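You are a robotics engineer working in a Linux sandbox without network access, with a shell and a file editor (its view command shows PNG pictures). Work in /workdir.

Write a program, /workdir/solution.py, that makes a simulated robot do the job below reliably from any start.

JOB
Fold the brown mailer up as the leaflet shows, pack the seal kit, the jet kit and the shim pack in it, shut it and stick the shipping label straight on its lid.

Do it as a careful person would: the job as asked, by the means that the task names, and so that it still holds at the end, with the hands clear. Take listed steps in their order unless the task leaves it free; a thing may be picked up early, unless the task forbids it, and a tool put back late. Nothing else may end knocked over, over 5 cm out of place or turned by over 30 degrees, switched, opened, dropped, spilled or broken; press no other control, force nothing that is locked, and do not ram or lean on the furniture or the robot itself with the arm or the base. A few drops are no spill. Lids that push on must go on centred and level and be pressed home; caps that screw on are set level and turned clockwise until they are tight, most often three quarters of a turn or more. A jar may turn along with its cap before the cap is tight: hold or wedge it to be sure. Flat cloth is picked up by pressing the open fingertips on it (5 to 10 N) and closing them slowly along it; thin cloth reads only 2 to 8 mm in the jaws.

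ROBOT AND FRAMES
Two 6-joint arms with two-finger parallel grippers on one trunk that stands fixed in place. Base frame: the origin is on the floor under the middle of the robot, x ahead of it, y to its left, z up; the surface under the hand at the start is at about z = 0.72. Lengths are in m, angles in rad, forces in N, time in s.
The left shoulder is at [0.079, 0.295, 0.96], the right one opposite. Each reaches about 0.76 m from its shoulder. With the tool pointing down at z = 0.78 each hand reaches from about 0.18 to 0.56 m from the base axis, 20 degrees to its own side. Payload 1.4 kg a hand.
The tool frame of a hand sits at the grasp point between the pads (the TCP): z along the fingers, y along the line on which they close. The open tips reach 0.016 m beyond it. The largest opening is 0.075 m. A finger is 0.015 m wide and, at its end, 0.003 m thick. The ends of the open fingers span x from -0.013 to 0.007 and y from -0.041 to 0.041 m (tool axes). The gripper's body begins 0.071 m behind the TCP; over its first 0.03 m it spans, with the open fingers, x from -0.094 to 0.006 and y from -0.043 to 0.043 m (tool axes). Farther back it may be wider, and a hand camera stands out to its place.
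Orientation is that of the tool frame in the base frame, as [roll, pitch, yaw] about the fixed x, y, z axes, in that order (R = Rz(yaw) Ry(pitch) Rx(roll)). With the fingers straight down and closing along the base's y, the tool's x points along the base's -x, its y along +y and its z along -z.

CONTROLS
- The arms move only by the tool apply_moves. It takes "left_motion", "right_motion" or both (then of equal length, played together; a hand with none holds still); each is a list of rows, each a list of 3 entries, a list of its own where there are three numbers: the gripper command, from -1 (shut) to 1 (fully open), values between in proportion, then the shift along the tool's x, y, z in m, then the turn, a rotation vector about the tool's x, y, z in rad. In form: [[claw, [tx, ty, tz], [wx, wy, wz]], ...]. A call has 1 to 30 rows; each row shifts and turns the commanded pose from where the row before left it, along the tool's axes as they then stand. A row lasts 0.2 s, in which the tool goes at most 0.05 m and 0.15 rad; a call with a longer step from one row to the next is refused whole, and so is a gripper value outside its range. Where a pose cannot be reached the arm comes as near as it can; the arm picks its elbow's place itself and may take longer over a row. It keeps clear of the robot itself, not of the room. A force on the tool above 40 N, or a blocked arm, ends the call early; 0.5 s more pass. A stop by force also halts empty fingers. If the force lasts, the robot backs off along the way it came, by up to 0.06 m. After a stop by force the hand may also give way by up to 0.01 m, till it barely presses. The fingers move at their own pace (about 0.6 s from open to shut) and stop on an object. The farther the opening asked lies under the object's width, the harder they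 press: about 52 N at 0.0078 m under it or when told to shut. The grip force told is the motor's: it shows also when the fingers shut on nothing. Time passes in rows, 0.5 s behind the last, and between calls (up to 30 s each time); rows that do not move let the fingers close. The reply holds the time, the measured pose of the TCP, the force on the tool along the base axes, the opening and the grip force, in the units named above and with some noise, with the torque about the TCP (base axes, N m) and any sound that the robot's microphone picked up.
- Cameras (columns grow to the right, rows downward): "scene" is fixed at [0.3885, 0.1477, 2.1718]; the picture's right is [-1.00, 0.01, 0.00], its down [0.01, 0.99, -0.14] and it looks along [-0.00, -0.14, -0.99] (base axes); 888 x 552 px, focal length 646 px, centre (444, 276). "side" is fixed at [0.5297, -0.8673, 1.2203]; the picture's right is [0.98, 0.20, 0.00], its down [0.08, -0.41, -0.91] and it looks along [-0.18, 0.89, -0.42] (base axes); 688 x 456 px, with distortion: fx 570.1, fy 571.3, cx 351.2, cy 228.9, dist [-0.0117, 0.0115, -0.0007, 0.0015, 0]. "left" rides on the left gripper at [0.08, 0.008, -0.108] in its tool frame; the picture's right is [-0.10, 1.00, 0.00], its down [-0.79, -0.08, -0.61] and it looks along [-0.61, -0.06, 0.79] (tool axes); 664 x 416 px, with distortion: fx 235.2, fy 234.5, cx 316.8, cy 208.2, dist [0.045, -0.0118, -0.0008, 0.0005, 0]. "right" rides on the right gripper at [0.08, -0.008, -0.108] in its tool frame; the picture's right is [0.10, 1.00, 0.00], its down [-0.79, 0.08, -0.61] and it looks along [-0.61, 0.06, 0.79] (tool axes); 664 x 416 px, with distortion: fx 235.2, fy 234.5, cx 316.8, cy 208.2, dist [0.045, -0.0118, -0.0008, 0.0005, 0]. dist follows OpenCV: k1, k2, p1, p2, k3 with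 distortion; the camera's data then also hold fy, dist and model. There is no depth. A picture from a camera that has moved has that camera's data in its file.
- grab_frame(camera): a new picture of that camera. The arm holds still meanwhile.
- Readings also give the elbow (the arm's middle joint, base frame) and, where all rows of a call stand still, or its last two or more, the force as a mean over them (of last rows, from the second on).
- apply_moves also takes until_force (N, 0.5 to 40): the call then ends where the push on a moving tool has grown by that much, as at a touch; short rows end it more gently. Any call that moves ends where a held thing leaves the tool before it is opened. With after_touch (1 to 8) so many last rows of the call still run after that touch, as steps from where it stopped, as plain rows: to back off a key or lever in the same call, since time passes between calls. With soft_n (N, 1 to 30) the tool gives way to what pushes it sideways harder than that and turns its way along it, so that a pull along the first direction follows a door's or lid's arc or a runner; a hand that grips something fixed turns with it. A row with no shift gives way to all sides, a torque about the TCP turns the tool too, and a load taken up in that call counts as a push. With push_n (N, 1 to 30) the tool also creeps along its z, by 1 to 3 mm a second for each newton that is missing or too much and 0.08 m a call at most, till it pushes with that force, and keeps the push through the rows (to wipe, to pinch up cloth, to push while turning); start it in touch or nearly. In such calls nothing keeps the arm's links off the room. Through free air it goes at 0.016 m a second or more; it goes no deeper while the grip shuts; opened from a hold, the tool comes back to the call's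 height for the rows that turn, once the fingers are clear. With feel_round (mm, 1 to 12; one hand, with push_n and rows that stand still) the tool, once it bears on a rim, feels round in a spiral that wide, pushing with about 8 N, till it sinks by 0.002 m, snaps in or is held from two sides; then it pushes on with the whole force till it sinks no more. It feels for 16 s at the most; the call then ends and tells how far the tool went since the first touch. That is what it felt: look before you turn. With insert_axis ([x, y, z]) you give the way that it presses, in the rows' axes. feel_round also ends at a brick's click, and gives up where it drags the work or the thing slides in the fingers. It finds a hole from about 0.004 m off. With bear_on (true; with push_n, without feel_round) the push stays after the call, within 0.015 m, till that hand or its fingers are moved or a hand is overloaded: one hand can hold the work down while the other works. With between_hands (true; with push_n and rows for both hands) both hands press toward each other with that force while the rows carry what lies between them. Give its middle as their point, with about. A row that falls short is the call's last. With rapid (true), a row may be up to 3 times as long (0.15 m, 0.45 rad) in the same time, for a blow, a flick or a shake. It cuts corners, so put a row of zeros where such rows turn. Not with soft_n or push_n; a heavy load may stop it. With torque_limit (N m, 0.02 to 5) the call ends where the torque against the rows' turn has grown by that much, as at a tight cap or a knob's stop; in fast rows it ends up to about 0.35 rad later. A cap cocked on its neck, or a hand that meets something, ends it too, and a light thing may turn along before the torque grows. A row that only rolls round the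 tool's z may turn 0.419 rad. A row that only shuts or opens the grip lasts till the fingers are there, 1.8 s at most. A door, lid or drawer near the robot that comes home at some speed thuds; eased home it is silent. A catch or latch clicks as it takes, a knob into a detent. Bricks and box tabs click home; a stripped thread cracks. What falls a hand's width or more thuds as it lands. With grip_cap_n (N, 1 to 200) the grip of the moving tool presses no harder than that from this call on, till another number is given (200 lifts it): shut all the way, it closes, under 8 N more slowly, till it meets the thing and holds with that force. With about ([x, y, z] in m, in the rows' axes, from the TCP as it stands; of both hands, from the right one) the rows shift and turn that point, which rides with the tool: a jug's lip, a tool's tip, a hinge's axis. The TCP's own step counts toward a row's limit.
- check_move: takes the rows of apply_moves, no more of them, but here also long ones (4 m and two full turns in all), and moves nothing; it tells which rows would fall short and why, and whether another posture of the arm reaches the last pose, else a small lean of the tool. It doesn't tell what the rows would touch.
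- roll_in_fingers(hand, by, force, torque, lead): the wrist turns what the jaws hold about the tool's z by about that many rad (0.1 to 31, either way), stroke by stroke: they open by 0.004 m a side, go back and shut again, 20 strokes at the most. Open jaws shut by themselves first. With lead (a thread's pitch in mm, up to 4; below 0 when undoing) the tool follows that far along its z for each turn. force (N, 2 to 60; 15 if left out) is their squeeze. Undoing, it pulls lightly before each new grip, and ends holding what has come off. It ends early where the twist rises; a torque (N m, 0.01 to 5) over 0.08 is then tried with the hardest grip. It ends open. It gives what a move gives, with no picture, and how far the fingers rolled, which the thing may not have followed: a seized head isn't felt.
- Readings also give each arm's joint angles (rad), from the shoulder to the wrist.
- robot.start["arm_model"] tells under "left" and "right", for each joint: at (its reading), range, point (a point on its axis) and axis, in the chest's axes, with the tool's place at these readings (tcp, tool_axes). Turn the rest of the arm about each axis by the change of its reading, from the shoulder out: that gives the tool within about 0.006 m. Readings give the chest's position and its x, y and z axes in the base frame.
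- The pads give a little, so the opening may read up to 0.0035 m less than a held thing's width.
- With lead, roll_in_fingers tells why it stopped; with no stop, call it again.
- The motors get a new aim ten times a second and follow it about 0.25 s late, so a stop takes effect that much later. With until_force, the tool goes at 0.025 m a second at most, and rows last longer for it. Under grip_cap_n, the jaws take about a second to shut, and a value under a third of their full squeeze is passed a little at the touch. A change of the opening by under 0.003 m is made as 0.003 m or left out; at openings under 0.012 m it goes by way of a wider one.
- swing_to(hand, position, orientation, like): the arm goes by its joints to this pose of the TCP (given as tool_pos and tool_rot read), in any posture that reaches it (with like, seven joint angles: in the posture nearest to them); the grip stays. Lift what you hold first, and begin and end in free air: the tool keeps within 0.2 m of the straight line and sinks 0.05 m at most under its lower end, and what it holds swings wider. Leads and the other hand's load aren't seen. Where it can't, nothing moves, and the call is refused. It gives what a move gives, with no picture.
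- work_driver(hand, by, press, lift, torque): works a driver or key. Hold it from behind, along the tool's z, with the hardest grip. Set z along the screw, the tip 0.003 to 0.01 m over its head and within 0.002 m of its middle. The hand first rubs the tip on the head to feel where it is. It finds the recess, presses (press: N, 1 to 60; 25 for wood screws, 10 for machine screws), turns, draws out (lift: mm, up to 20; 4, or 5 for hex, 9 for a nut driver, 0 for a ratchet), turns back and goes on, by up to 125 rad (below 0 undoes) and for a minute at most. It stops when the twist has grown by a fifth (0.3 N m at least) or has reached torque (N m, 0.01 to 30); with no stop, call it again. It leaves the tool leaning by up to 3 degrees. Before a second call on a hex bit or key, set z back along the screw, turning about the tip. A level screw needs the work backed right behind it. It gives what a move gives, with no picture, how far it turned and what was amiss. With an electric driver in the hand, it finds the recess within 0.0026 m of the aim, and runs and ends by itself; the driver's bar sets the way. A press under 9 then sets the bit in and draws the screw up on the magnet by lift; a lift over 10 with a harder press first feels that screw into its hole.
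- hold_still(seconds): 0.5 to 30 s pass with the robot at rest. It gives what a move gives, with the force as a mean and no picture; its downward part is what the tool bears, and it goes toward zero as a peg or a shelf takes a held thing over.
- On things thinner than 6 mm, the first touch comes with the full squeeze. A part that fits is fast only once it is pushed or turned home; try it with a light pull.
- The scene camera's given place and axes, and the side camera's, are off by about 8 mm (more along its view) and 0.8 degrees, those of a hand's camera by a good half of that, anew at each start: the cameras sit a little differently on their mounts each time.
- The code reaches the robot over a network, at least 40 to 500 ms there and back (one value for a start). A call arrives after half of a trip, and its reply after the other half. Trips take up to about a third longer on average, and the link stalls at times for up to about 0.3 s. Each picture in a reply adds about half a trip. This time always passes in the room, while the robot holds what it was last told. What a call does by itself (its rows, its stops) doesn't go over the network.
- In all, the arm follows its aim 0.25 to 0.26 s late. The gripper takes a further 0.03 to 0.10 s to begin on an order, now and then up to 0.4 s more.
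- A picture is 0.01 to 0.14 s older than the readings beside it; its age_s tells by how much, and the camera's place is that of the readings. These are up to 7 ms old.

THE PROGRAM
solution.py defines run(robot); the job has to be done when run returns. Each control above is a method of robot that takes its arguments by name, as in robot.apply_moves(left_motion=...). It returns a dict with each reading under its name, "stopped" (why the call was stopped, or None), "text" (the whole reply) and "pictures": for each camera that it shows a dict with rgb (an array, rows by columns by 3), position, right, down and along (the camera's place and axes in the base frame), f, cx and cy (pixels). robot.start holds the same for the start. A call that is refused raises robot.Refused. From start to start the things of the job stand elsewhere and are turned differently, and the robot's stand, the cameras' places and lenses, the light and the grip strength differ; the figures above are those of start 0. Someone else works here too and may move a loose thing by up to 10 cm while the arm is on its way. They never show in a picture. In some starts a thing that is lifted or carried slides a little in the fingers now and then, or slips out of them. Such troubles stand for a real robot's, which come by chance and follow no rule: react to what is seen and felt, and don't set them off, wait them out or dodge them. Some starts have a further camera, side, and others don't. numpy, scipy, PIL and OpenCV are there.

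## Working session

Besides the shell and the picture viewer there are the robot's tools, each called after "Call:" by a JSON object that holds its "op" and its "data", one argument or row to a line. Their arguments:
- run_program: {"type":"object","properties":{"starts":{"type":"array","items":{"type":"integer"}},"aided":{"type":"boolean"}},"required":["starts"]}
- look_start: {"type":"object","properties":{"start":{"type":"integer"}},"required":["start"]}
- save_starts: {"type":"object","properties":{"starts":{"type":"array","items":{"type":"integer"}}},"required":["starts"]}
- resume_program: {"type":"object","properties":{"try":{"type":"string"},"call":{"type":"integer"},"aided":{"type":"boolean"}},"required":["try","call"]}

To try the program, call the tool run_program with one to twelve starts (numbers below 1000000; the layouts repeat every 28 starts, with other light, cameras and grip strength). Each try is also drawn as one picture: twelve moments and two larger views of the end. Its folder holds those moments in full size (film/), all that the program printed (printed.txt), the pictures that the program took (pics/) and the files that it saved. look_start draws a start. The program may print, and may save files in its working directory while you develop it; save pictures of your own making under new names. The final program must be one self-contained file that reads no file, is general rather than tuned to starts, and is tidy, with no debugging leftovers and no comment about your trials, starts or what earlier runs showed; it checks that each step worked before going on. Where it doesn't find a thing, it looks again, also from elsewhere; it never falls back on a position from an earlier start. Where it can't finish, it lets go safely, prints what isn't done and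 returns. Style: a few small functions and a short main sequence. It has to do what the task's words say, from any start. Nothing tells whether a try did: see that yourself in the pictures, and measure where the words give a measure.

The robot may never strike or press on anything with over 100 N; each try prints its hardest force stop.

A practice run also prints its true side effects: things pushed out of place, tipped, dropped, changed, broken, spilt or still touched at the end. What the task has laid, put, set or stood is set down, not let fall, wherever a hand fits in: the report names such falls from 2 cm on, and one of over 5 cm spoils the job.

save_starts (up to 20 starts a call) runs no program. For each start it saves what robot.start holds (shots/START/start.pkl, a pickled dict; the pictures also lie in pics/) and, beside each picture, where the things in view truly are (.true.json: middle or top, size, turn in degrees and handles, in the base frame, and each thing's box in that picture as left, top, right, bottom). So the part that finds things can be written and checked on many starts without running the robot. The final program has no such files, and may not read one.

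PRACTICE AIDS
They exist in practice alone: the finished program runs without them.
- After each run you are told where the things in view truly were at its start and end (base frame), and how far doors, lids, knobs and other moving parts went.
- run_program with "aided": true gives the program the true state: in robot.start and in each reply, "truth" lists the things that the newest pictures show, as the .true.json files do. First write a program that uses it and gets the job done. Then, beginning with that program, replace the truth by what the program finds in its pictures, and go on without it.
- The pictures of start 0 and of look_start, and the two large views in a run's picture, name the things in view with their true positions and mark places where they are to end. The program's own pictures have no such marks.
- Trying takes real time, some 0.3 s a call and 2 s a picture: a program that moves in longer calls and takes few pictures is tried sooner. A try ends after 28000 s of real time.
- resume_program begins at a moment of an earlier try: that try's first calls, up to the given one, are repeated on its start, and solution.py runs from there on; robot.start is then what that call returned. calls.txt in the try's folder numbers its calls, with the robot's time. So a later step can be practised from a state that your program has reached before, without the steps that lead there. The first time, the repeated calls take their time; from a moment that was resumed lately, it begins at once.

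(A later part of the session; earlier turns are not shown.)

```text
truly, at the end (base frame, m): brown mailer middle [0.408, -0.008, 0.721], turned -87.0 degrees; seal kit middle [0.405, -0.061, 0.731], turned 3.0 degrees; brown mailer inside top [0.412, -0.008, 0.723], turned -87.0 degrees; jet kit middle [0.394, 0.053, 0.731], turned 3.0 degrees; shim pack middle [0.398, -0.003, 0.731], turned 3.0 degrees; shipping label middle [0.341, -0.02, 0.85], turned -91.0 degrees; brown mailer front wall middle [0.346, -0.011, 0.757], turned to 89.3 degrees (shut 90.0, open 0.0); brown mailer tuck flap middle [0.349, -0.011, 0.756], turned to 88.5 degrees (shut 90.0, open 0.0); brown mailer lid middle [0.408, -0.008, 0.79], turned to 91.1 degrees (shut 90.0, open 0.0); brown mailer right wall top middle [0.414, -0.108, 0.793], turned to 78.8 degrees (shut 90.0, open 0.0); brown mailer left wall top middle [0.402, 0.092, 0.793], turned to 87.7 degrees (shut 90.0, open 0.0); brown mailer right front ear middle [0.38, -0.11, 0.756], turned to 89.6 degrees (shut 90.0, open 0.0); brown mailer left front ear middle [0.368, 0.09, 0.756], turned to 89.5 degrees (shut 90.0, open 0.0); brown mailer right lid wing middle [0.414, -0.1, 0.764], turned to 89.2 degrees (shut 90.0, open 0.0); brown mailer right inner wall middle [0.413, -0.104, 0.759], turned to 100.5 degrees (shut 90.0, open 0.0); brown mailer left lid wing middle [0.404, 0.084, 0.764], turned to 89.2 degrees (shut 90.0, open 0.0)
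truly, parts that move: brown mailer right outer wall turns from 90 (shut) to 0 (open) degrees: 0 at the start, -2.5 to 90.4 on the way, 89.7 at the end; brown mailer front wall turns from 90 (shut) to 0 (open) degrees: 0 at the start, 0 to 161.7 on the way, 89.3 at the end; brown mailer right front ear turns from 90 (shut) to 0 (open) degrees: -0 at the start, -78.9 to 166.1 on the way, 89.6 at the end; brown mailer right wall top turns from 90 (shut) to 0 (open) degrees: 0 at the start, -0.3 to 80.7 on the way, 78.8 at the end; brown mailer right back ear turns from 90 (shut) to 0 (open) degrees: 0 at the start, 0 to 172 on the way, 89.6 at the end; brown mailer back wall turns from 90 (shut) to 0 (open) degrees: -0 at the start, -0 to 92.2 on the way, 91.1 at the end; brown mailer right inner wall turns from 90 (shut) to 0 (open) degrees: 0 at the start, 0 to 120 on the way, 100.5 at the end; brown mailer left outer wall turns from 90 (shut) to 0 (open) degrees: 0 at the start, -0.3 to 90.4 on the way, 89.6 at the end
FAILED step 16 the right hand cannot reach 397 890

start 10: the program ran to its end; ended at 90 s after 64 calls; force stops 0; side effects: none; picture: runs/081_start10/film.png
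truly, at the start (base frame, m): brown mailer middle [0.291, 0.001, 0.721], turned -63.0 degrees; seal kit middle [0.526, 0.347, 0.74], turned 106.0 degrees; brown mailer inside top [0.294, 0.002, 0.723], turned -63.0 degrees; jet kit middle [0.372, 0.303, 0.74], turned 106.0 degrees; shim pack middle [0.449, 0.325, 0.74], turned 106.0 degrees; shipping label middle [0.515, -0.383, 0.795], turned -96.0 degrees; brown mailer right outer wall middle [0.353, -0.123, 0.721], turned to 0.0 degrees (shut 90.0, open 0.0); brown mailer right wall top middle [0.371, -0.158, 0.721], turned to 0.0 degrees (shut 90.0, open 0.0); parts order board middle [0.446, 0.335, 0.734], turned 16.0 degrees; brown mailer right front ear middle [0.263, -0.156, 0.721], turned to -0.0 degrees (shut 90.0, open 0.0); brown mailer right back ear middle [0.434, -0.07, 0.721], turned to 0.0 degrees (shut 90.0, open 0.0); brown mailer right inner wall middle [0.388, -0.192, 0.721], turned to 0.0 degrees (shut 90.0, open 0.0); brown mailer left lid wing middle [0.409, 0.193, 0.721], turned to 0.0 degrees (shut 90.0, open 0.0); brown mailer front wall middle [0.204, -0.043, 0.721], turned to 0.0 degrees (shut 90.0, open 0.0); brown mailer back wall middle [0.377, 0.044, 0.721], turned to -0.0 degrees (shut 90.0, open 0.0); brown mailer left back ear middle [0.319, 0.158, 0.721], turned to 0.0 degrees (shut 90.0, open 0.0)
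truly, at the end (base frame, m): brown mailer middle [0.291, 0.001, 0.721], turned -63.0 degrees; seal kit middle [0.514, 0.357, 0.74], turned 91.0 degrees; brown mailer inside top [0.294, 0.002, 0.723], turned -63.0 degrees; jet kit middle [0.354, 0.354, 0.74], turned 91.0 degrees; shim pack middle [0.434, 0.355, 0.74], turned 91.0 degrees; shipping label middle [0.515, -0.383, 0.795], turned -96.0 degrees; brown mailer left outer wall middle [0.228, 0.125, 0.721], turned to 0.0 degrees (shut 90.0, open 0.0); brown mailer right front ear middle [0.263, -0.156, 0.721], turned to -0.0 degrees (shut 90.0, open 0.0); brown mailer left wall top middle [0.211, 0.159, 0.721], turned to 0.0 degrees (shut 90.0, open 0.0); brown mailer left back ear middle [0.319, 0.158, 0.721], turned to 0.0 degrees (shut 90.0, open 0.0); brown mailer left inner wall middle [0.193, 0.194, 0.721], turned to 0.0 degrees (shut 90.0, open 0.0); brown mailer front wall middle [0.204, -0.043, 0.721], turned to 0.0 degrees (shut 90.0, open 0.0); brown mailer right outer wall middle [0.353, -0.123, 0.721], turned to 0.0 degrees (shut 90.0, open 0.0); brown mailer left front ear middle [0.148, 0.071, 0.721], turned to -0.0 degrees (shut 90.0, open 0.0); brown mailer right wall top middle [0.371, -0.158, 0.721], turned to 0.0 degrees (shut 90.0, open 0.0); brown mailer back wall middle [0.377, 0.044, 0.721], turned to -0.0 degrees (shut 90.0, open 0.0)
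truly, parts that move: brown mailer right outer wall turns from 90 (shut) to 0 (open) degrees: 0 at the start, 0 to 0 on the way, 0 at the end; brown mailer right wall top turns from 90 (shut) to 0 (open) degrees: 0 at the start, 0 to 0 on the way, 0 at the end; brown mailer right front ear turns from 90 (shut) to 0 (open) degrees: -0 at the start, -0 to -0 on the way, -0 at the end; brown mailer right back ear turns from 90 (shut) to 0 (open) degrees: 0 at the start, 0 to 0 on the way, 0 at the end; brown mailer right inner wall turns from 90 (shut) to 0 (open) degrees: 0 at the start, 0 to 0 on the way, 0 at the end; brown mailer left lid wing turns from 90 (shut) to 0 (open) degrees: 0 at the start, 0 to 0 on the way, 0 at the end; brown mailer front wall turns from 90 (shut) to 0 (open) degrees: 0 at the start, 0 to 0 on the way, 0 at the end; brown mailer back wall turns from 90 (shut) to 0 (open) degrees: -0 at the start, -0 to -0 on the way, -0 at the end
FAILED step 1 the board does not move 60 82

start 13: the program ran to its end; ended at 843 s after 396 calls; force stops 0; side effects: post board was pushed out of place; picture: runs/081_start13/film.png
truly, at the start (base frame, m): brown mailer middle [0.332, 0.057, 0.721], turned -73.0 degrees; seal kit middle [0.541, 0.374, 0.74], turned 94.0 degrees; brown mailer inside top [0.336, 0.058, 0.723], turned -73.0 degrees; jet kit middle [0.381, 0.364, 0.74], turned 94.0 degrees; shim pack middle [0.461, 0.369, 0.74], turned 94.0 degrees; shipping label middle [0.431, -0.324, 0.795], turned -87.0 degrees; brown mailer front wall middle [0.239, 0.029, 0.721], turned to 0.0 degrees (shut 90.0, open 0.0); brown mailer right front ear middle [0.277, -0.093, 0.721], turned to -0.0 degrees (shut 90.0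, open 0.0); brown mailer right outer wall middle [0.372, -0.076, 0.721], turned to 0.0 degrees (shut 90.0, open 0.0); brown mailer left inner wall middle [0.27, 0.264, 0.721], turned to 0.0 degrees (shut 90.0, open 0.0); parts order board middle [0.46, 0.379, 0.734], turned 4.0 degrees; brown mailer right wall top middle [0.383, -0.114, 0.721], turned to 0.0 degrees (shut 90.0, open 0.0); brown mailer left wall top middle [0.281, 0.227, 0.721], turned to 0.0 degrees (shut 90.0, open 0.0); brown mailer left front ear middle [0.203, 0.152, 0.721], turned to -0.0 degrees (shut 90.0, open 0.0); brown mailer back wall middle [0.425, 0.085, 0.721], turned to -0.0 degrees (shut 90.0, open 0.0); brown mailer left back ear middle [0.387, 0.206, 0.721], turned to 0.0 degrees (shut 90.0, open 0.0)
truly, at the end (base frame, m): brown mailer middle [0.411, 0.005, 0.721], turned -92.0 degrees; seal kit middle [0.405, -0.048, 0.731], turned -2.0 degrees; brown mailer inside top [0.415, 0.005, 0.723], turned -92.0 degrees; jet kit middle [0.407, 0.066, 0.731], turned -1.0 degrees; shim pack middle [0.406, 0.01, 0.731], turned -1.0 degrees; shipping label middle [0.431, -0.324, 0.795], turned -87.0 degrees; brown mailer right lid wing middle [0.433, -0.091, 0.848], turned to 81.6 degrees (shut 90.0, open 0.0); brown mailer left lid wing middle [0.439, 0.101, 0.848], turned to 81.4 degrees (shut 90.0, open 0.0); label feeder middle [0.469, -0.322, 0.757], turned -87.0 degrees; brown mailer left wall top middle [0.414, 0.106, 0.793], turned to 85.4 degrees (shut 90.0, open 0.0); brown mailer right wall top middle [0.408, -0.095, 0.793], turned to 87.1 degrees (shut 90.0, open 0.0); brown mailer left outer wall middle [0.414, 0.109, 0.757], turned to 89.6 degrees (shut 90.0, open 0.0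); brown mailer right outer wall middle [0.408, -0.098, 0.757], turned to 89.6 degrees (shut 90.0, open 0.0); brown mailer left front ear middle [0.38, 0.107, 0.756], turned to 89.6 degrees (shut 90.0, open 0.0); brown mailer left inner wall middle [0.414, 0.102, 0.758], turned to 94.0 degrees (shut 90.0, open 0.0); brown mailer right inner wall middle [0.408, -0.091, 0.758], turned to 92.3 degrees (shut 90.0, open 0.0)
truly, parts that move: brown mailer front wall turns from 90 (shut) to 0 (open) degrees: 0 at the start, 0 to 162 on the way, 89.5 at the end; brown mailer right front ear turns from 90 (shut) to 0 (open) degrees: -0 at the start, -78.9 to 166 on the way, 89.5 at the end; brown mailer right outer wall turns from 90 (shut) to 0 (open) degrees: 0 at the start, -2.7 to 90.4 on the way, 89.6 at the end; brown mailer left inner wall turns from 90 (shut) to 0 (open) degrees: 0 at the start, 0 to 111.4 on the way, 94 at the end; brown mailer right wall top turns from 90 (shut) to 0 (open) degrees: 0 at the start, 0 to 88 on the way, 87.1 at the end; brown mailer left wall top turns from 90 (shut) to 0 (open) degrees: 0 at the start, -0.3 to 85.4 on the way, 85.4 at the end; brown mailer left front ear turns from 90 (shut) to 0 (open) degrees: -0 at the start, -78.9 to 166 on the way, 89.6 at the end; brown mailer back wall turns from 90 (shut) to 0 (open) degrees: -0 at the start, -0 to 92.2 on the way, 91 at the end
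FAILED step 15 the lid does not stay shut 392 833

start 18: the program ran to its end; ended at 743 s after 306 calls; force stops 1, the hardest at 49 N; side effects: post board was pushed out of place; picture: runs/081_start18/film.png
truly, at the start (base frame, m): brown mailer middle [0.414, -0.129, 0.721], turned -58.0 degrees; seal kit middle [0.602, 0.241, 0.74], turned 95.0 degrees; brown mailer inside top [0.418, -0.127, 0.723], turned -58.0 degrees; jet kit middle [0.442, 0.226, 0.74], turned 95.0 degrees; shim pack middle [0.522, 0.234, 0.74], turned 95.0 degrees; shipping label middle [0.57, -0.438, 0.795], turned -74.0 degrees; brown mailer left inner wall middle [0.301, 0.055, 0.721], turned to 0.0 degrees (shut 90.0, open 0.0); brown mailer left wall top middle [0.321, 0.022, 0.721], turned to 0.0 degrees (shut 90.0, open 0.0); brown mailer left outer wall middle [0.341, -0.011, 0.721], turned to 0.0 degrees (shut 90.0, open 0.0); brown mailer left back ear middle [0.429, 0.03, 0.721], turned to 0.0 degrees (shut 90.0, open 0.0); brown mailer left front ear middle [0.266, -0.071, 0.721], turned to -0.0 degrees (shut 90.0, open 0.0); brown mailer left lid wing middle [0.516, 0.073, 0.721], turned to 0.0 degrees (shut 90.0, open 0.0); brown mailer back wall middle [0.497, -0.078, 0.721], turned to -0.0 degrees (shut 90.0, open 0.0); parts order board middle [0.521, 0.243, 0.734], turned 5.0 degrees; brown mailer front wall middle [0.332, -0.18, 0.721], turned to 0.0 degrees (shut 90.0, open 0.0); brown mailer lid middle [0.578, -0.028, 0.721], turned to -0.0 degrees (shut 90.0, open 0.0)
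truly, at the end (base frame, m): brown mailer middle [0.411, -0.038, 0.721], turned -88.0 degrees; seal kit middle [0.565, 0.312, 0.74], turned 79.0 degrees; brown mailer inside top [0.415, -0.037, 0.723], turned -88.0 degrees; jet kit middle [0.408, 0.341, 0.74], turned 79.0 degrees; shim pack middle [0.486, 0.326, 0.74], turned 79.0 degrees; shipping label middle [0.57, -0.438, 0.795], turned -74.0 degrees; brown mailer left lid wing middle [0.475, 0.084, 0.852], turned to 0.1 degrees (shut 90.0, open 0.0); brown mailer right lid wing middle [0.485, -0.153, 0.852], turned to 0.1 degrees (shut 90.0, open 0.0); brown mailer right inner wall middle [0.417, -0.198, 0.769], turned to 70.1 degrees (shut 90.0, open 0.0); brown mailer left wall top middle [0.406, 0.063, 0.793], turned to 86.9 degrees (shut 90.0, open 0.0); brown mailer right wall top middle [0.418, -0.213, 0.736], turned to 39.8 degrees (shut 90.0, open 0.0); brown mailer left outer wall middle [0.406, 0.066, 0.757], turned to 89.6 degrees (shut 90.0, open 0.0); brown mailer right front ear middle [0.382, -0.14, 0.755], turned to 86.9 degrees (shut 90.0, open 0.0); brown mailer left back ear middle [0.442, 0.064, 0.757], turned to 89.8 degrees (shut 90.0, open 0.0); brown mailer left inner wall middle [0.406, 0.059, 0.758], turned to 92.5 degrees (shut 90.0, open 0.0); brown mailer right outer wall middle [0.416, -0.176, 0.727], turned to 9.5 degrees (shut 90.0, open 0.0)
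truly, parts that move: brown mailer left inner wall turns from 90 (shut) to 0 (open) degrees: 0 at the start, 0 to 132.4 on the way, 92.5 at the end; brown mailer left wall top turns from 90 (shut) to 0 (open) degrees: 0 at the start, -0.2 to 93.1 on the way, 86.9 at the end; brown mailer left outer wall turns from 90 (shut) to 0 (open) degrees: 0 at the start, -0.1 to 90.4 on the way, 89.6 at the end; brown mailer left back ear turns from 90 (shut) to 0 (open) degrees: 0 at the start, 0 to 172 on the way, 89.8 at the end; brown mailer left front ear turns from 90 (shut) to 0 (open) degrees: -0 at the start, -78.9 to 166.6 on the way, 89.8 at the end; brown mailer left lid wing turns from 90 (shut) to 0 (open) degrees: 0 at the start, 0 to 0.1 on the way, 0.1 at the end; brown mailer back wall turns from 90 (shut) to 0 (open) degrees: -0 at the start, -0 to 92.2 on the way, 86.5 at the end; brown mailer front wall turns from 90 (shut) to 0 (open) degrees: 0 at the start, 0 to 161.9 on the way, 91.1 at the end
FAILED step 10 the right side does not lock 302 731

start 23: the program ran to its end; ended at 894 s after 447 calls; force stops 0; side effects: post board was pushed out of place; picture: runs/081_start23/film.png
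truly, at the start (base frame, m): brown mailer middle [0.308, -0.122, 0.721], turned -122.0 degrees; seal kit middle [0.404, 0.297, 0.74], turned -140.0 degrees; brown mailer inside top [0.312, -0.124, 0.723], turned -122.0 degrees; jet kit middle [0.508, 0.175, 0.74], turned -140.0 degrees; shim pack middle [0.456, 0.236, 0.74], turned -140.0 degrees; shipping label middle [0.407, -0.502, 0.795], turned -70.0 degrees; brown mailer front wall middle [0.226, -0.071, 0.721], turned to 0.0 degrees (shut 90.0, open 0.0); brown mailer back wall middle [0.391, -0.173, 0.721], turned to -0.0 degrees (shut 90.0, open 0.0); brown mailer right outer wall middle [0.235, -0.241, 0.721], turned to 0.0 degrees (shut 90.0, open 0.0); brown mailer right front ear middle [0.16, -0.181, 0.721], turned to -0.0 degrees (shut 90.0, open 0.0); brown mailer right back ear middle [0.322, -0.281, 0.721], turned to 0.0 degrees (shut 90.0, open 0.0); brown mailer left outer wall middle [0.381, -0.004, 0.721], turned to 0.0 degrees (shut 90.0, open 0.0); brown mailer right wall top middle [0.215, -0.274, 0.721], turned to 0.0 degrees (shut 90.0, open 0.0); brown mailer left front ear middle [0.294, 0.037, 0.721], turned to -0.0 degrees (shut 90.0, open 0.0); brown mailer left back ear middle [0.457, -0.064, 0.721], turned to 0.0 degrees (shut 90.0, open 0.0); brown mailer left wall top middle [0.402, 0.029, 0.721], turned to 0.0 degrees (shut 90.0, open 0.0)
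truly, at the end (base frame, m): brown mailer middle [0.409, -0.008, 0.721], turned -93.0 degrees; seal kit middle [0.4, -0.062, 0.731], turned 176.0 degrees; brown mailer inside top [0.413, -0.008, 0.723], turned -93.0 degrees; jet kit middle [0.405, 0.05, 0.731], turned 176.0 degrees; shim pack middle [0.402, -0.005, 0.731], turned 177.0 degrees; shipping label middle [0.407, -0.502, 0.795], turned -70.0 degrees; brown mailer right lid wing middle [0.429, -0.104, 0.848], turned to 83.0 degrees (shut 90.0, open 0.0); brown mailer left lid wing middle [0.439, 0.087, 0.848], turned to 81.4 degrees (shut 90.0, open 0.0); brown mailer right wall top middle [0.404, -0.108, 0.792], turned to 91.6 degrees (shut 90.0, open 0.0); brown mailer left wall top middle [0.414, 0.092, 0.793], turned to 85.1 degrees (shut 90.0, open 0.0); parts order board middle [0.474, 0.339, 0.734], turned 159.0 degrees; brown mailer right outer wall middle [0.404, -0.111, 0.757], turned to 89.6 degrees (shut 90.0, open 0.0); brown mailer left outer wall middle [0.414, 0.095, 0.757], turned to 89.6 degrees (shut 90.0, open 0.0); brown mailer right inner wall middle [0.404, -0.104, 0.757], turned to 87.9 degrees (shut 90.0, open 0.0); brown mailer right back ear middle [0.437, -0.11, 0.755], turned to 89.6 degrees (shut 90.0, open 0.0); brown mailer left front ear middle [0.38, 0.094, 0.756], turned to 89.6 degrees (shut 90.0, open 0.0)
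truly, parts that move: brown mailer front wall turns from 90 (shut) to 0 (open) degrees: 0 at the start, 0 to 161.7 on the way, 89.5 at the end; brown mailer back wall turns from 90 (shut) to 0 (open) degrees: -0 at the start, -0.1 to 92.2 on the way, 91 at the end; brown mailer right outer wall turns from 90 (shut) to 0 (open) degrees: 0 at the start, -2.3 to 90.4 on the way, 89.6 at the end; brown mailer right front ear turns from 90 (shut) to 0 (open) degrees: -0 at the start, -78.9 to 165.8 on the way, 89.6 at the end; brown mailer right back ear turns from 90 (shut) to 0 (open) degrees: 0 at the start, 0 to 172 on the way, 89.6 at the end; brown mailer left outer wall turns from 90 (shut) to 0 (open) degrees: 0 at the start, -0.1 to 90.4 on the way, 89.6 at the end; brown mailer right wall top turns from 90 (shut) to 0 (open) degrees: 0 at the start, -0.2 to 92.3 on the way, 91.6 at the end; brown mailer left front ear turns from 90 (shut) to 0 (open) degrees: -0 at the start, -78.9 to 166.1 on the way, 89.6 at the end
FAILED step 15 the lid does not stay shut 443 885

start 24: the program ran to its end; ended at 867 s after 406 calls; force stops 0; side effects: none; picture: runs/081_start24/film.png
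truly, at the start (base frame, m): brown mailer middle [0.377, -0.019, 0.721], turned -99.0 degrees; seal kit middle [0.435, 0.419, 0.74], turned -98.0 degrees; brown mailer inside top [0.381, -0.02, 0.723], turned -99.0 degrees; jet kit middle [0.593, 0.397, 0.74], turned -98.0 degrees; shim pack middle [0.514, 0.408, 0.74], turned -98.0 degrees; shipping label middle [0.529, -0.328, 0.795], turned -68.0 degrees; label feeder middle [0.564, -0.314, 0.757], turned -68.0 degrees; brown mailer right inner wall middle [0.344, -0.233, 0.721], turned to 0.0 degrees (shut 90.0, open 0.0); brown mailer right wall top middle [0.35, -0.195, 0.721], turned to 0.0 degrees (shut 90.0, open 0.0); brown mailer right outer wall middle [0.356, -0.157, 0.721], turned to 0.0 degrees (shut 90.0, open 0.0); brown mailer right back ear middle [0.452, -0.16, 0.721], turned to 0.0 degrees (shut 90.0, open 0.0); brown mailer right lid wing middle [0.55, -0.166, 0.721], turned to 0.0 degrees (shut 90.0, open 0.0); brown mailer right front ear middle [0.263, -0.131, 0.721], turned to -0.0 degrees (shut 90.0, open 0.0); parts order board middle [0.512, 0.398, 0.734], turned 172.0 degrees; brown mailer left inner wall middle [0.41, 0.194, 0.721], turned to 0.0 degrees (shut 90.0, open 0.0)
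truly, at the end (base frame, m): brown mailer middle [0.434, -0.009, 0.721], turned -90.0 degrees; seal kit middle [0.43, -0.077, 0.731], turned 180.0 degrees; brown mailer inside top [0.438, -0.009, 0.723], turned -90.0 degrees; jet kit middle [0.428, 0.052, 0.731], turned 178.0 degrees; shim pack middle [0.427, -0.004, 0.731], turned 180.0 degrees; shipping label middle [0.529, -0.328, 0.795], turned -68.0 degrees; brown mailer right lid wing middle [0.459, -0.105, 0.849], turned to 81.2 degrees (shut 90.0, open 0.0); brown mailer left lid wing middle [0.46, 0.087, 0.849], turned to 80.7 degrees (shut 90.0, open 0.0); brown mailer right wall top middle [0.433, -0.109, 0.793], turned to 82.7 degrees (shut 90.0, open 0.0); brown mailer left wall top middle [0.434, 0.091, 0.793], turned to 81.8 degrees (shut 90.0, open 0.0); label feeder middle [0.564, -0.314, 0.757], turned -68.0 degrees; brown mailer right outer wall middle [0.433, -0.112, 0.757], turned to 89.7 degrees (shut 90.0, open 0.0); brown mailer left outer wall middle [0.434, 0.095, 0.757], turned to 89.7 degrees (shut 90.0, open 0.0); brown mailer right inner wall middle [0.433, -0.105, 0.758], turned to 96.7 degrees (shut 90.0, open 0.0); brown mailer right front ear middle [0.399, -0.109, 0.756], turned to 89.6 degrees (shut 90.0, open 0.0); brown mailer left inner wall middle [0.434, 0.088, 0.758], turned to 97.5 degrees (shut 90.0, open 0.0)
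truly, parts that move: brown mailer right inner wall turns from 90 (shut) to 0 (open) degrees: 0 at the start, 0 to 113.6 on the way, 96.7 at the end; brown mailer right wall top turns from 90 (shut) to 0 (open) degrees: 0 at the start, -0.4 to 84.5 on the way, 82.7 at the end; brown mailer right outer wall turns from 90 (shut) to 0 (open) degrees: 0 at the start, -2.5 to 90.4 on the way, 89.7 at the end; brown mailer right back ear turns from 90 (shut) to 0 (open) degrees: 0 at the start, 0 to 172 on the way, 89.6 at the end; brown mailer right lid wing turns from 90 (shut) to 0 (open) degrees: 0 at the start, 0 to 149.3 on the way, 81.2 at the end; brown mailer right front ear turns from 90 (shut) to 0 (open) degrees: -0 at the start, -78.9 to 166.6 on the way, 89.6 at the end; brown mailer left inner wall turns from 90 (shut) to 0 (open) degrees: 0 at the start, 0 to 115.7 on the way, 97.5 at the end; brown mailer left wall top turns from 90 (shut) to 0 (open) degrees: 0 at the start, -0.2 to 84.4 on the way, 81.8 at the end
FAILED step 15 the lid does not stay shut 402 858

start 25: the program ran to its end; ended at 894 s after 435 calls; force stops 0; side effects: post board was pushed out of place; picture: runs/081_start25/film.png
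truly, at the start (base frame, m): brown mailer middle [0.3, 0.018, 0.721], turned -87.0 degrees; seal kit middle [0.405, 0.431, 0.74], turned -115.0 degrees; brown mailer inside top [0.304, 0.018, 0.723], turned -87.0 degrees; jet kit middle [0.551, 0.365, 0.74], turned -115.0 degrees; shim pack middle [0.478, 0.398, 0.74], turned -115.0 degrees; shipping label middle [0.469, -0.25, 0.795], turned -76.0 degrees; brown mailer front wall middle [0.203, 0.013, 0.721], turned to 0.0 degrees (shut 90.0, open 0.0); brown mailer back wall middle [0.397, 0.023, 0.721], turned to -0.0 degrees (shut 90.0, open 0.0); brown mailer right outer wall middle [0.307, -0.121, 0.721], turned to 0.0 degrees (shut 90.0, open 0.0); brown mailer right front ear middle [0.211, -0.114, 0.721], turned to -0.0 degrees (shut 90.0, open 0.0); brown mailer left outer wall middle [0.292, 0.157, 0.721], turned to 0.0 degrees (shut 90.0, open 0.0); brown mailer left front ear middle [0.197, 0.141, 0.721], turned to -0.0 degrees (shut 90.0, open 0.0); brown mailer right wall top middle [0.309, -0.159, 0.721], turned to 0.0 degrees (shut 90.0, open 0.0); brown mailer right back ear middle [0.402, -0.104, 0.721], turned to 0.0 degrees (shut 90.0, open 0.0); brown mailer left back ear middle [0.389, 0.151, 0.721], turned to 0.0 degrees (shut 90.0, open 0.0); brown mailer left wall top middle [0.29, 0.196, 0.721], turned to 0.0 degrees (shut 90.0, open 0.0)
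truly, at the end (base frame, m): brown mailer middle [0.421, -0.002, 0.722], turned -90.0 degrees; seal kit middle [0.418, -0.058, 0.731], turned -180.0 degrees; brown mailer inside top [0.425, -0.002, 0.723], turned -90.0 degrees; jet kit middle [0.417, 0.057, 0.731], turned 178.0 degrees; shim pack middle [0.415, 0.001, 0.731], turned 180.0 degrees; shipping label middle [0.469, -0.25, 0.795], turned -76.0 degrees; brown mailer right lid wing middle [0.449, -0.103, 0.849], turned to 68.2 degrees (shut 90.0, open 0.0); brown mailer left lid wing middle [0.447, 0.094, 0.849], turned to 83.6 degrees (shut 90.0, open 0.0); label feeder middle [0.506, -0.241, 0.757], turned -76.0 degrees; brown mailer right wall top middle [0.422, -0.102, 0.792], turned to 94.9 degrees (shut 90.0, open 0.0); brown mailer left wall top middle [0.42, 0.099, 0.793], turned to 74.2 degrees (shut 90.0, open 0.0); brown mailer right outer wall middle [0.422, -0.105, 0.757], turned to 89.7 degrees (shut 90.0, open 0.0); brown mailer left outer wall middle [0.42, 0.102, 0.757], turned to 89.8 degrees (shut 90.0, open 0.0); brown mailer right inner wall middle [0.422, -0.098, 0.757], turned to 85.4 degrees (shut 90.0, open 0.0); brown mailer left inner wall middle [0.42, 0.095, 0.759], turned to 105.0 degrees (shut 90.0, open 0.0); brown mailer right front ear middle [0.387, -0.102, 0.756], turned to 89.6 degrees (shut 90.0, open 0.0)
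truly, parts that move: brown mailer front wall turns from 90 (shut) to 0 (open) degrees: 0 at the start, 0 to 161.6 on the way, 89.5 at the end; brown mailer back wall turns from 90 (shut) to 0 (open) degrees: -0 at the start, -0 to 92.2 on the way, 91 at the end; brown mailer right outer wall turns from 90 (shut) to 0 (open) degrees: 0 at the start, -2.4 to 90.4 on the way, 89.7 at the end; brown mailer right front ear turns from 90 (shut) to 0 (open) degrees: -0 at the start, -78.9 to 166.4 on the way, 89.6 at the end; brown mailer left outer wall turns from 90 (shut) to 0 (open) degrees: 0 at the start, -0.7 to 90.4 on the way, 89.8 at the end; brown mailer left front ear turns from 90 (shut) to 0 (open) degrees: -0 at the start, -78.9 to 165.1 on the way, 89.6 at the end; brown mailer right wall top turns from 90 (shut) to 0 (open) degrees: 0 at the start, 0 to 94.9 on the way, 94.9 at the end; brown mailer right back ear turns from 90 (shut) to 0 (open) degrees: 0 at the start, 0 to 172 on the way, 89.6 at the end
FAILED step 15 the lid does not stay shut 431 884
```

```bash
cd /workdir; for s in 2 13 8; do dev/lg 081_start$s 14 15 | head -22 | cut -c1-150; done
```

```text
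==== 14 crease the tuck flap call 368 sim 779 real 1840
372 786s take_tuck:1366 R 14,49,237 e2,-1,2 F2,-4,8 w2 M-3,5,1/1 LID=3
373 790s act:1423 R 11,9,201 e-1,-1,2 F-0,-0,5 w2 M-7,14,1/1 F=90 LID=8 TK=71
374 791s act:1424 R 12,-7,165 e-0,-6,-6 F3,-3,4 w31 M-7,14,1/1 LID=12 TK=97
375 793s act:1425 R 12,-26,245 e-0,-1,-1 F1,1,-4 w30 M-7,14,1/1 LID=1 TK=48
   LOOK#32 pic123 421,-4/-92.6 moved 9,4/-0.0 err -5,-3/-0.6 TK 53>41(48?) LID 4>5(1?)
==== 15 shut the lid call 376 sim 796 real 1886
380 802s lower_lid:1434 R 11,40,210 e-1,1,3 F-5,6,2 w0 M-3,5,1/1
381 806s lower_lid:1436 R 13,-35,155 e1,8,11 F-4,1,3 w0 M-3,4,1/1 lwt=89 LID=23 TK=102
   LOOK#33 pic125 420,-3/-92.6 moved -1,1/-0.0 err -5,-2/-0.6 LID 45>26(23)
   raise the lid does not go down lower_lid:1441
   LOOK#34 pic128 421,-5/-92.4 moved 0,-1/0.2 err -4,-4/-0.4 LID 26>13(8?) TK 55>54(61?)
393 823s lower_lid:1434 R 12,19,202 e0,1,2 F-0,1,1 w0 M-4,4,1/0 LID=10
394 826s lower_lid:1436 R 21,-46,137 e9,-3,-7 F1,-1,1 w0 M-4,4,1/0 LID=8
   LOOK#35 pic130 420,-5/-92.3 moved -0,-0/0.2 err -5,-4/-0.3 LID 45>12(8)
   raise the lid does not go down lower_lid:1441
   LOOK#36 pic133 421,-5/-92.4 moved 0,0/-0.1 err -4,-4/-0.4 LID 12>12(8?) TK 55>54(61?)
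406 844s lower_lid:1434 R 12,21,203 e1,1,3 F-3,3,2 w0 M-4,4,1/0 LID=10
407 847s lower_lid:1436 R 23,-46,136 e11,-2,-9 F1,-0,1 w0 M-4,4,1/0 LID=8
   LOOK#37 pic135 421,-5/-92.2 moved 0,-0/0.1 err -4,-4/-0.2 LID 45>12(8)
   raise the lid does not go down lower_lid:1441
   LOOK#38 pic138 421,-4/-92.4 moved -0,0/-0.2 err -4,-3/-0.4 LID 12>12(8?) TK 55>54(61?)
==== 14 crease the tuck flap call 329 sim 728 real 1758
333 734s take_tuck:1366 R 14,57,236 e2,3,1 F0,0,10 w2 M-3,3,2/1 TK=2
334 738s act:1423 R 13,17,203 e1,4,2 F-0,-0,7 w2 M-4,4,2/-0 B=89 LID=2 TK=76
335 740s act:1424 R 14,-3,161 e1,-3,-10 F-1,-1,3 w31 M-4,4,1/-0 LID=9 TK=106
336 743s act:1425 R 13,-22,243 e1,3,-3 F-3,2,-2 w30 M-4,4,1/-0 LID=1 TK=53
   LOOK#29 pic108 409,3/-92.1 moved 2,2/-0.3 err -2,-2/-0.1 TK 53>49(53?) LID 3>4(1?)
==== 15 shut the lid call 337 sim 746 real 1800
341 751s lower_lid:1434 R 11,44,207 e-1,5,1 F-2,3,0 w0 M-2,2,1/0
342 755s lower_lid:1436 R 13,-33,150 e1,10,6 F-0,-0,3 w0 M-2,2,1/0 lwt=85 LID=22 TK=106
   LOOK#30 pic110 409,4/-91.9 moved -0,0/0.3 err -2,-1/0.1 LID 45>25(22)
   raise the lid does not go down lower_lid:1441
   LOOK#31 pic113 409,2/-92.0 moved 0,-1/-0.1 err -2,-3/0.0 LID 25>11(7?) TK 55>54(63?)
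354 774s lower_lid:1434 R 13,27,201 e1,5,0 F-1,2,1 w0 M-3,2,1/-0 B=91
355 777s lower_lid:1436 R 23,-41,134 e11,2,-10 F-2,0,1 w0 M-3,2,1/-0
   LOOK#32 pic115 408,2/-91.9 moved -0,0/0.1 err -3,-3/0.1 LID 45>11(7)
   raise the lid does not go down lower_lid:1441
   LOOK#33 pic118 408,3/-92.0 moved 0,0/-0.1 err -3,-2/-0.0 LID 11>11(7?) TK 55>54(63?)
367 796s lower_lid:1434 R 14,27,202 e2,5,1 F-1,2,1 w0 M-2,3,1/0
368 799s lower_lid:1436 R 22,-41,135 e10,2,-9 F0,1,0 w0 M-2,3,1/0
   LOOK#34 pic120 408,3/-91.9 moved 0,0/0.1 err -3,-2/0.1 LID 45>11(7)
   raise the lid does not go down lower_lid:1441
   LOOK#35 pic123 408,2/-92.1 moved 0,-0/-0.2 err -3,-3/-0.1 LID 11>11(7?) TK 55>54(63?)
==== 14 crease the tuck flap call 363 sim 818 real 1856
367 825s take_tuck:1366 R 13,51,236 e1,2,1 F-1,4,11 w2 M6,5,1/0 TK=2
368 829s act:1423 R 10,10,201 e-2,0,2 F2,-1,4 w2 M4,9,1/-1 LID=5 TK=74
369 831s act:1424 R 12,-6,163 e0,-5,-8 F-1,-1,2 w30 M4,9,1/-1 LID=11 TK=101
370 833s act:1425 R 12,-26,243 e-0,-1,-3 F4,-2,-2 w30 M4,9,1/-1 LID=2 TK=51
   LOOK#30 pic118 412,0/-90.7 moved 5,3/-0.5 err -4,6/0.3 TK 53>49(51?) LID 4>5(2?)
==== 15 shut the lid call 371 sim 836 real 1898
375 842s lower_lid:1434 R 11,40,209 e-1,3,3 F-3,3,2 w0 M6,4,1/-0
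376 846s lower_lid:1436 R 13,-39,150 e1,4,5 F-3,-0,4 w0 M6,4,1/-0 rw=88 lw=88 lwt=88 LID=44 TK=84
   LOOK#31 pic120 410,1/-91.2 moved -1,1/-0.6 err -6,7/-0.2 LID 45>47(44)
380 852s act:1451 L -18,42,95 e-3,5,-1 F-0,-2,6 w0 M7,10,1/1 liw=92 LID=51 TK=70
381 854s act:1453 R 11,-67,153 e-1,1,3 F-2,0,1 w0 M7,10,1/1 TK=51
382 857s act:1455 R 16,-44,104 e4,-1,-3 F2,-5,2 w0 M8,12,1/2 LID=53 TK=107
383 859s act:1456 R 18,-45,74 e6,6,3 F4,-4,4 w0 L -21,47,83 e-6,16,-3 F0,5,7 w0 M8,12,1/2 LID=66 TK=111
384 861s act:1458 R 30,-81,131 e-2,1,-1 F-0,1,-1 w0 L -25,57,71 e-10,29,-2 F-1,1,14 w0 M8,5,1/4 TK=104
385 866s act:1461 R 36,-36,150 e1,-1,-3 F1,-2,-2 w0 M8,5,1/4 LID=91
386 867s act:1462 L -17,27,150 e-2,-0,-4 F0,2,-0 w0 M9,-2,1/4 TK=88
   LOOK#32 pic123 403,-2/-86.7 moved -8,-3/4.5 err -5,6/0.3 LID 90>89(91?) TK 90>95(88?)
==== 16 stick the label on call 387 sim 870 real 1979
```

```bash
cd /workdir; cat src/d_find.py; for s in 0 7 10; do dev/sm 081_start$s | head -16 | cut -c1-130; done
```

```text
# ---------------------------------------------------------------- the other things

def block(length, width, z0, z1, v=0.):
    """The top and the sides of a block whose length lies along its own x."""
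    low, top = (rectangle(-length / 2, length / 2, v - width / 2, v + width / 2, z) for z in (z0, z1))
    return [top] + [np.array([low[i - 1], low[i], top[i], top[i - 1]]) for i in range(4)]


KITS = {'seal kit': (.09, .052), 'jet kit': (.085, .05), 'shim pack': (.075, .045)}     # length, width
KIT_HEIGHT, PLANK, RAIL = .016, .012, .059
BOARD = block(.24, .13, 0, PLANK) + block(.24, .012, 0, .028, RAIL)
FEEDER = rectangle(-.022, .097, -.06, .06)  # seen from the label, whose x points into the feeder
FEEDER_TOP = .075


def colour(view, thing):
    """How much each pixel looks like that thing, from 0 to 1."""
    green_blue = np.log((view.rgb[..., 1] + 10) / (view.rgb[..., 2] + 10))
    light = view.rgb.min(-1) / np.median(view.rgb[..., 1][view.tint < -.12])
    return np.clip({'jet kit': (view.tint - .45) * 5, 'seal kit': (-.4 - view.tint) * 7,
                    'shim pack': np.minimum(green_blue - view.tint - .45, view.tint + .2) * 5,
                    'label': np.minimum((light - 1.15) * 4, (.32 - np.abs(green_blue)) * 10)}[thing], 0, 1)


def locate(view, image, polygons, near, span, yaws, height, border=2):
    """A coarse and then a fine search. Gives the pose and its mean cover."""
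    pose, _ = search(view, image, polygons, near, span, yaws, .004, height, border)
    return search(view, image, polygons, pose, .008, pose[2] + np.arange(-6, 6.1), .001, height, 2 * border)


def find_kit(view, kit, near, span, floor=PLANK):
    shape = block(*KITS[kit], floor, floor + KIT_HEIGHT)
    pose, cover = locate(view, colour(view, kit), shape, near, span, np.arange(-90, 90, 6), floor + KIT_HEIGHT)
    return pose if cover > .3 else None


def find_board(view, near, span):
    wood = np.where(colour(view, 'seal kit') > .5, 1, view.card)
    pose, cover = locate(view, wood, BOARD, near, span, near[2] + np.arange(-40, 41, 4), PLANK)
    return pose if cover > .4 else None


def board_under_kits(view):
    """The kits lie in a row on the board; seen from the jet kit towards the seal kit, the rail is on the left."""
    kits = [find_kit(view, kit, (.5, .3, 0), .3) for kit in KITS]
    if any(kit is None for kit in kits):
        return None
    row = kits[0] - kits[1]
    return find_board(view, np.array([*np.median(kits, 0)[:2], np.degrees(np.arctan2(row[1], row[0]))]), .08)


def find_label(view, near, span, height=FEEDER_TOP):
    shape = [rectangle(-.045, .045, -.03, .03, height)]
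    pose, cover = locate(view, colour(view, 'label'), shape, near, span, np.arange(-90, 90, 6), height, 4)
    return pose if cover > .5 else None


def table_outline(views):
    """The convex outline of the green top."""
    grid = np.stack(np.broadcast_arrays(np.arange(.05, .8, .005), np.arange(-.9, .9, .005)[:, None], TABLE), -1)
    green = np.max([sample(view.tint, view.project(grid)) < -.14 for view in views], 0).astype(np.uint8)
    _, parts, stats, _ = cv2.connectedComponentsWithStats(cv2.morphologyEx(green, cv2.MORPH_OPEN, np.ones((5, 5))))
    return cv2.convexHull(grid[(parts > 0) & (stats[parts, cv2.CC_STAT_AREA] > 600)][:, :2].astype(np.float32))


def rim_of(outline, pose):
    return place(np.linspace(outline, np.roll(outline, 1, 0), 7).reshape(-1, 3), pose).T[:2]


def feeder_side(label):
    """The y up to which the feeder is in the way of the folding."""
    x, y = rim_of(FEEDER, label)
    return (y - np.maximum(x - .5, 0)).max()


def parking(board, line, table):
    """The nearest pose at which the board is on the table, clear of the folding, and has its kits within reach."""
    def fault(pose):
        x, y = rim_of(BOARD[0], pose)
        kits = place([(u, -.01, 0) for u in (-.08, 0, .08)], pose)[:, :2] - shoulder(-1)
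        radius = np.linalg.norm(kits, axis=1)
        reach = .475 + .1 * np.abs(kits @ [-sin(pose[2]), cos(pose[2])]) / radius
        inset = min(cv2.pointPolygonTest(table, corner[:2], True) for corner in place(BOARD[0], pose))
        return np.maximum([np.minimum(line + .31 - y, .5 - x).max(), (line + .2 - y).max(), (radius - reach).max(),
                           .2 + .1 * abs(sin(pose[2])) - kits[:, 0].min(), -.02 - inset,
                           (x.max() - .61) * (pose != board).any()], 0).sum()
    moves = np.mgrid[-.22:.07:.02, -.04:.25:.02, -60:61:15].reshape(3, -1).T.round(3)
    return board + min(moves, key=lambda move: 20 * fault(board + move) + np.linalg.norm(move * [1, 1, .002]))


==== 0 find the things call 0 sim 0 real 0
    find_label scene pic12 410,-347/-22
==== FAILED 0 GiveUp('the board is not to be seen')
TRUTH B=-0 row=0 F=0 liw=0 rbe=0 lbe=0 rfe=-0 rwt=0 lwt=0 riw=0 low=0 lw=0 LID=-0 rw=0 TK=-0 lfe=-0
==== 0 find the things call 0 sim 0 real 0
    find_label scene pic12 513,-281/-20
   SURVEY pic12 label 513,-281/-20 err -4,2/2 z0.075 T0 board 570,419/29
==== 1 slide the board out of the way call 17 sim 28 real 49
    find_board left pic13 570,419/29
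   SURVEY pic14 board 476,461/-0 err -8,-2/-0 z0.014 T0
    find_board left pic15 478,462/1
   SURVEY pic16 board 473,461/-0 err -8,-2/1 z0.014 T0
    find_board left pic17 475,462/1
   SURVEY pic18 board 470,461/-0 err -8,-2/1 z0.014 T0
    find_board left pic19 472,462/1
   SURVEY pic20 board 468,461/-0 err -9,-1/-0 z0.014 T0
==== FAILED 1 GiveUp('the board does not move')
TRUTH riw=0 rwt=0 liw=0 rfe=-0 row=0 lwt=0 low=0 lbe=0 lfe=-0 lw=0 B=-0 LID=-0 rbe=0 TK=-0 F=0
==== 0 find the things call 0 sim 0 real 0
    find_label scene pic12 498,-385/-6
   SURVEY pic13 label 498,-385/-6 err -17,-2/0 z0.075 T0 board 433,330/15 err -13,-5/-1 z0.014 T0
==== 1 slide the board out of the way call 19 sim 25 real 50
    find_board left pic14 436,331/15
   SURVEY pic15 board 266,162/8 err -168,-203/7 z0.014 T0
31 check slide_board/can:639 left hand would fall short: row 8, 9, 10, 11, 12, 13, 14, 15, 16, 17, 18, 19, 20, 21, 22, 23, 24 (row
    find_board left pic16 302,126/-9
   raise the board is not where it was bring_board/slide_board:848
   SURVEY pic17 board 427,107/15 err -7,-258/14 z0.014 T0
    find_board left pic18 423,71/-31
   raise the board is not where it was bring_board/slide_board:848
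   SURVEY pic19 board 427,107/15 err -7,-258/14 z0.014 T0
    find_board left pic20 422,71/-30
   raise the board is not where it was bring_board/slide_board:848
   SURVEY pic21 board 427,107/15 err -7,-258/14 z0.014 T0
```

```bash
cd /workdir; ls runs/081_start0/pics | head -30 | tr '\n' ' '; ls runs/081_start10/pics | sed -n '20,40p' | tr '\n' ' '; cat tmp/tile.py | head -12; dev/lg 081_start7 1 1 | head -14 | cut -c1-130; cat src/c_see.py | sed -n 1,200p | grep -n "def \|self\.\(card\|tint\|shade\)" 
```

```text
000_left.json 000_left.png 000_right.json 000_right.png 000_scene.json 000_scene.png 000_side.json 000_side.png 002_scene.json 002_scene.png 003_right.json 003_right.png 004_left.json 004_left.png 006_right.json 006_right.png 007_left.json 007_left.png 010_right.json 010_right.png 011_left.json 011_left.png 013_right.json 013_right.png 014_left.json 014_left.png 017_right.json 017_right.png 018_left.json 018_left.png 010_right.png 011_left.json 011_left.png 013_right.json 013_right.png 014_left.json 014_left.png 017_right.json 017_right.png 018_left.json 018_left.png 021_scene.json 021_scene.png 023_scene.json 023_scene.png 027_left.json 027_left.png 034_scene.json 034_scene.png 039_left.json 039_left.png import sys,cv2,numpy as np,os
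# tile.py out cols scale files...
out,cols,sc=sys.argv[1],int(sys.argv[2]),float(sys.argv[3])
ims=[]
for f in sys.argv[4:]:
    im=cv2.imread(f); im=cv2.resize(im,None,fx=sc,fy=sc,interpolation=cv2.INTER_CUBIC if sc>1 else cv2.INTER_AREA)
    cv2.putText(im,os.path.basename(f)[:-4],(3,14),0,0.5,(0,255,255),1); ims.append(im)
H=max(i.shape[0] for i in ims); W=max(i.shape[1] for i in ims)
ims=[np.pad(i,((0,H-i.shape[0]),(0,W-i.shape[1]),(0,0))) for i in ims]
while len(ims)%cols: ims.append(ims[0]*0)
cv2.imwrite(out,np.vstack([np.hstack(ims[i:i+cols]) for i in range(0,len(ims),cols)]))
==== 1 slide the board out of the way call 17 sim 28 real 49
19 30s slide_board:841 L -90,-78,249 e-1,1,-1 F0,-0,-1 w50 M1,6,1/-0
21 35s slide_board:845 L -328,267,112 e1,1,2 F0,-2,-0 w36 M1,6,1/-0
    find_board left pic13 570,419/29
23 40s slide_board:851 L -328,269,19 e1,3,2 F1,-2,0 w12 M1,6,1/-0
24 44s slide_board:857 L -418,222,20 e6,23,3 F1,3,0 w12 M1,6,1/-0
25 46s slide_board:858 L -421,199,115 e3,0,-4 F0,3,-1 w36 M1,6,1/-0
26 51s survey:786 R 119,-152,249 e-0,0,-1 F0,-1,-0 w50 L -91,-80,249 e-3,-1,-1 F-2,-0,0 w50 M1,6,1/-0
   SURVEY pic14 board 476,461/-0 err -8,-2/-0 z0.014 T0
28 53s slide_board:841 L -91,-80,249 e-3,-1,-1 F-1,-0,-1 w50 M1,6,1/-0
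30 57s slide_board:845 L -415,222,112 e1,-1,2 F1,-2,0 w36 M1,6,1/-0
    find_board left pic15 478,462/1
32 63s slide_board:851 L -416,225,19 e1,1,2 F-0,-1,0 w12 M1,6,1/-0
33 65s slide_board:857 L -419,221,19 e5,22,2 F1,3,0 w12 M1,6,1/-0
6:    def __init__(self, picture, name, arm=None, q=None):
14:        self.tint = np.log((self.rgb[..., 0] + 10) / (self.rgb[..., 1] + 10))
15:        self.shade = np.log(self.rgb[..., 0] + 10)
16:        self.card = np.clip((self.tint - .04) / .05, 0, 1) - np.clip((-.08 - self.tint) / .08, 0, 1)
23:    def aim(self, state):
34:    def rays(self, pixels):
37:    def project(self, points):
41:    def mask(self, polygons):
42:        return fill(self.tint.shape, [self.project(polygon) for polygon in polygons])
45:def corrections(state, name):
50:def fill(shape, polygons):
57:def sample(image, pixels):
61:def search(view, image, polygons, pose, span, yaws, cell=.004, height=0., border=0):
66:    def flat(points):
81:def mount_shift(views):
100:def pose_of(state):
104:def rim_points(state, shift=0):
109:def silhouette(view, state):
113:def edges(view, state, reach):
137:def fit(views, state, spread, reaches):
144:    def moved(x):
147:    def misses(x):
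```

```bash
cd /workdir; ls runs/081_start0/pics/*scene.png; python tmp/tile.py tmp/t.png 2 0.75 $(ls runs/081_start0/pics/*scene.png | sed -n '3p;4p') runs/081_start10/pics/023_scene.png runs/081_start10/pics/034_scene.png
```

```text
runs/081_start0/pics/000_scene.png
runs/081_start0/pics/002_scene.png
runs/081_start0/pics/021_scene.png
runs/081_start0/pics/023_scene.png
runs/081_start0/pics/025_scene.png
```

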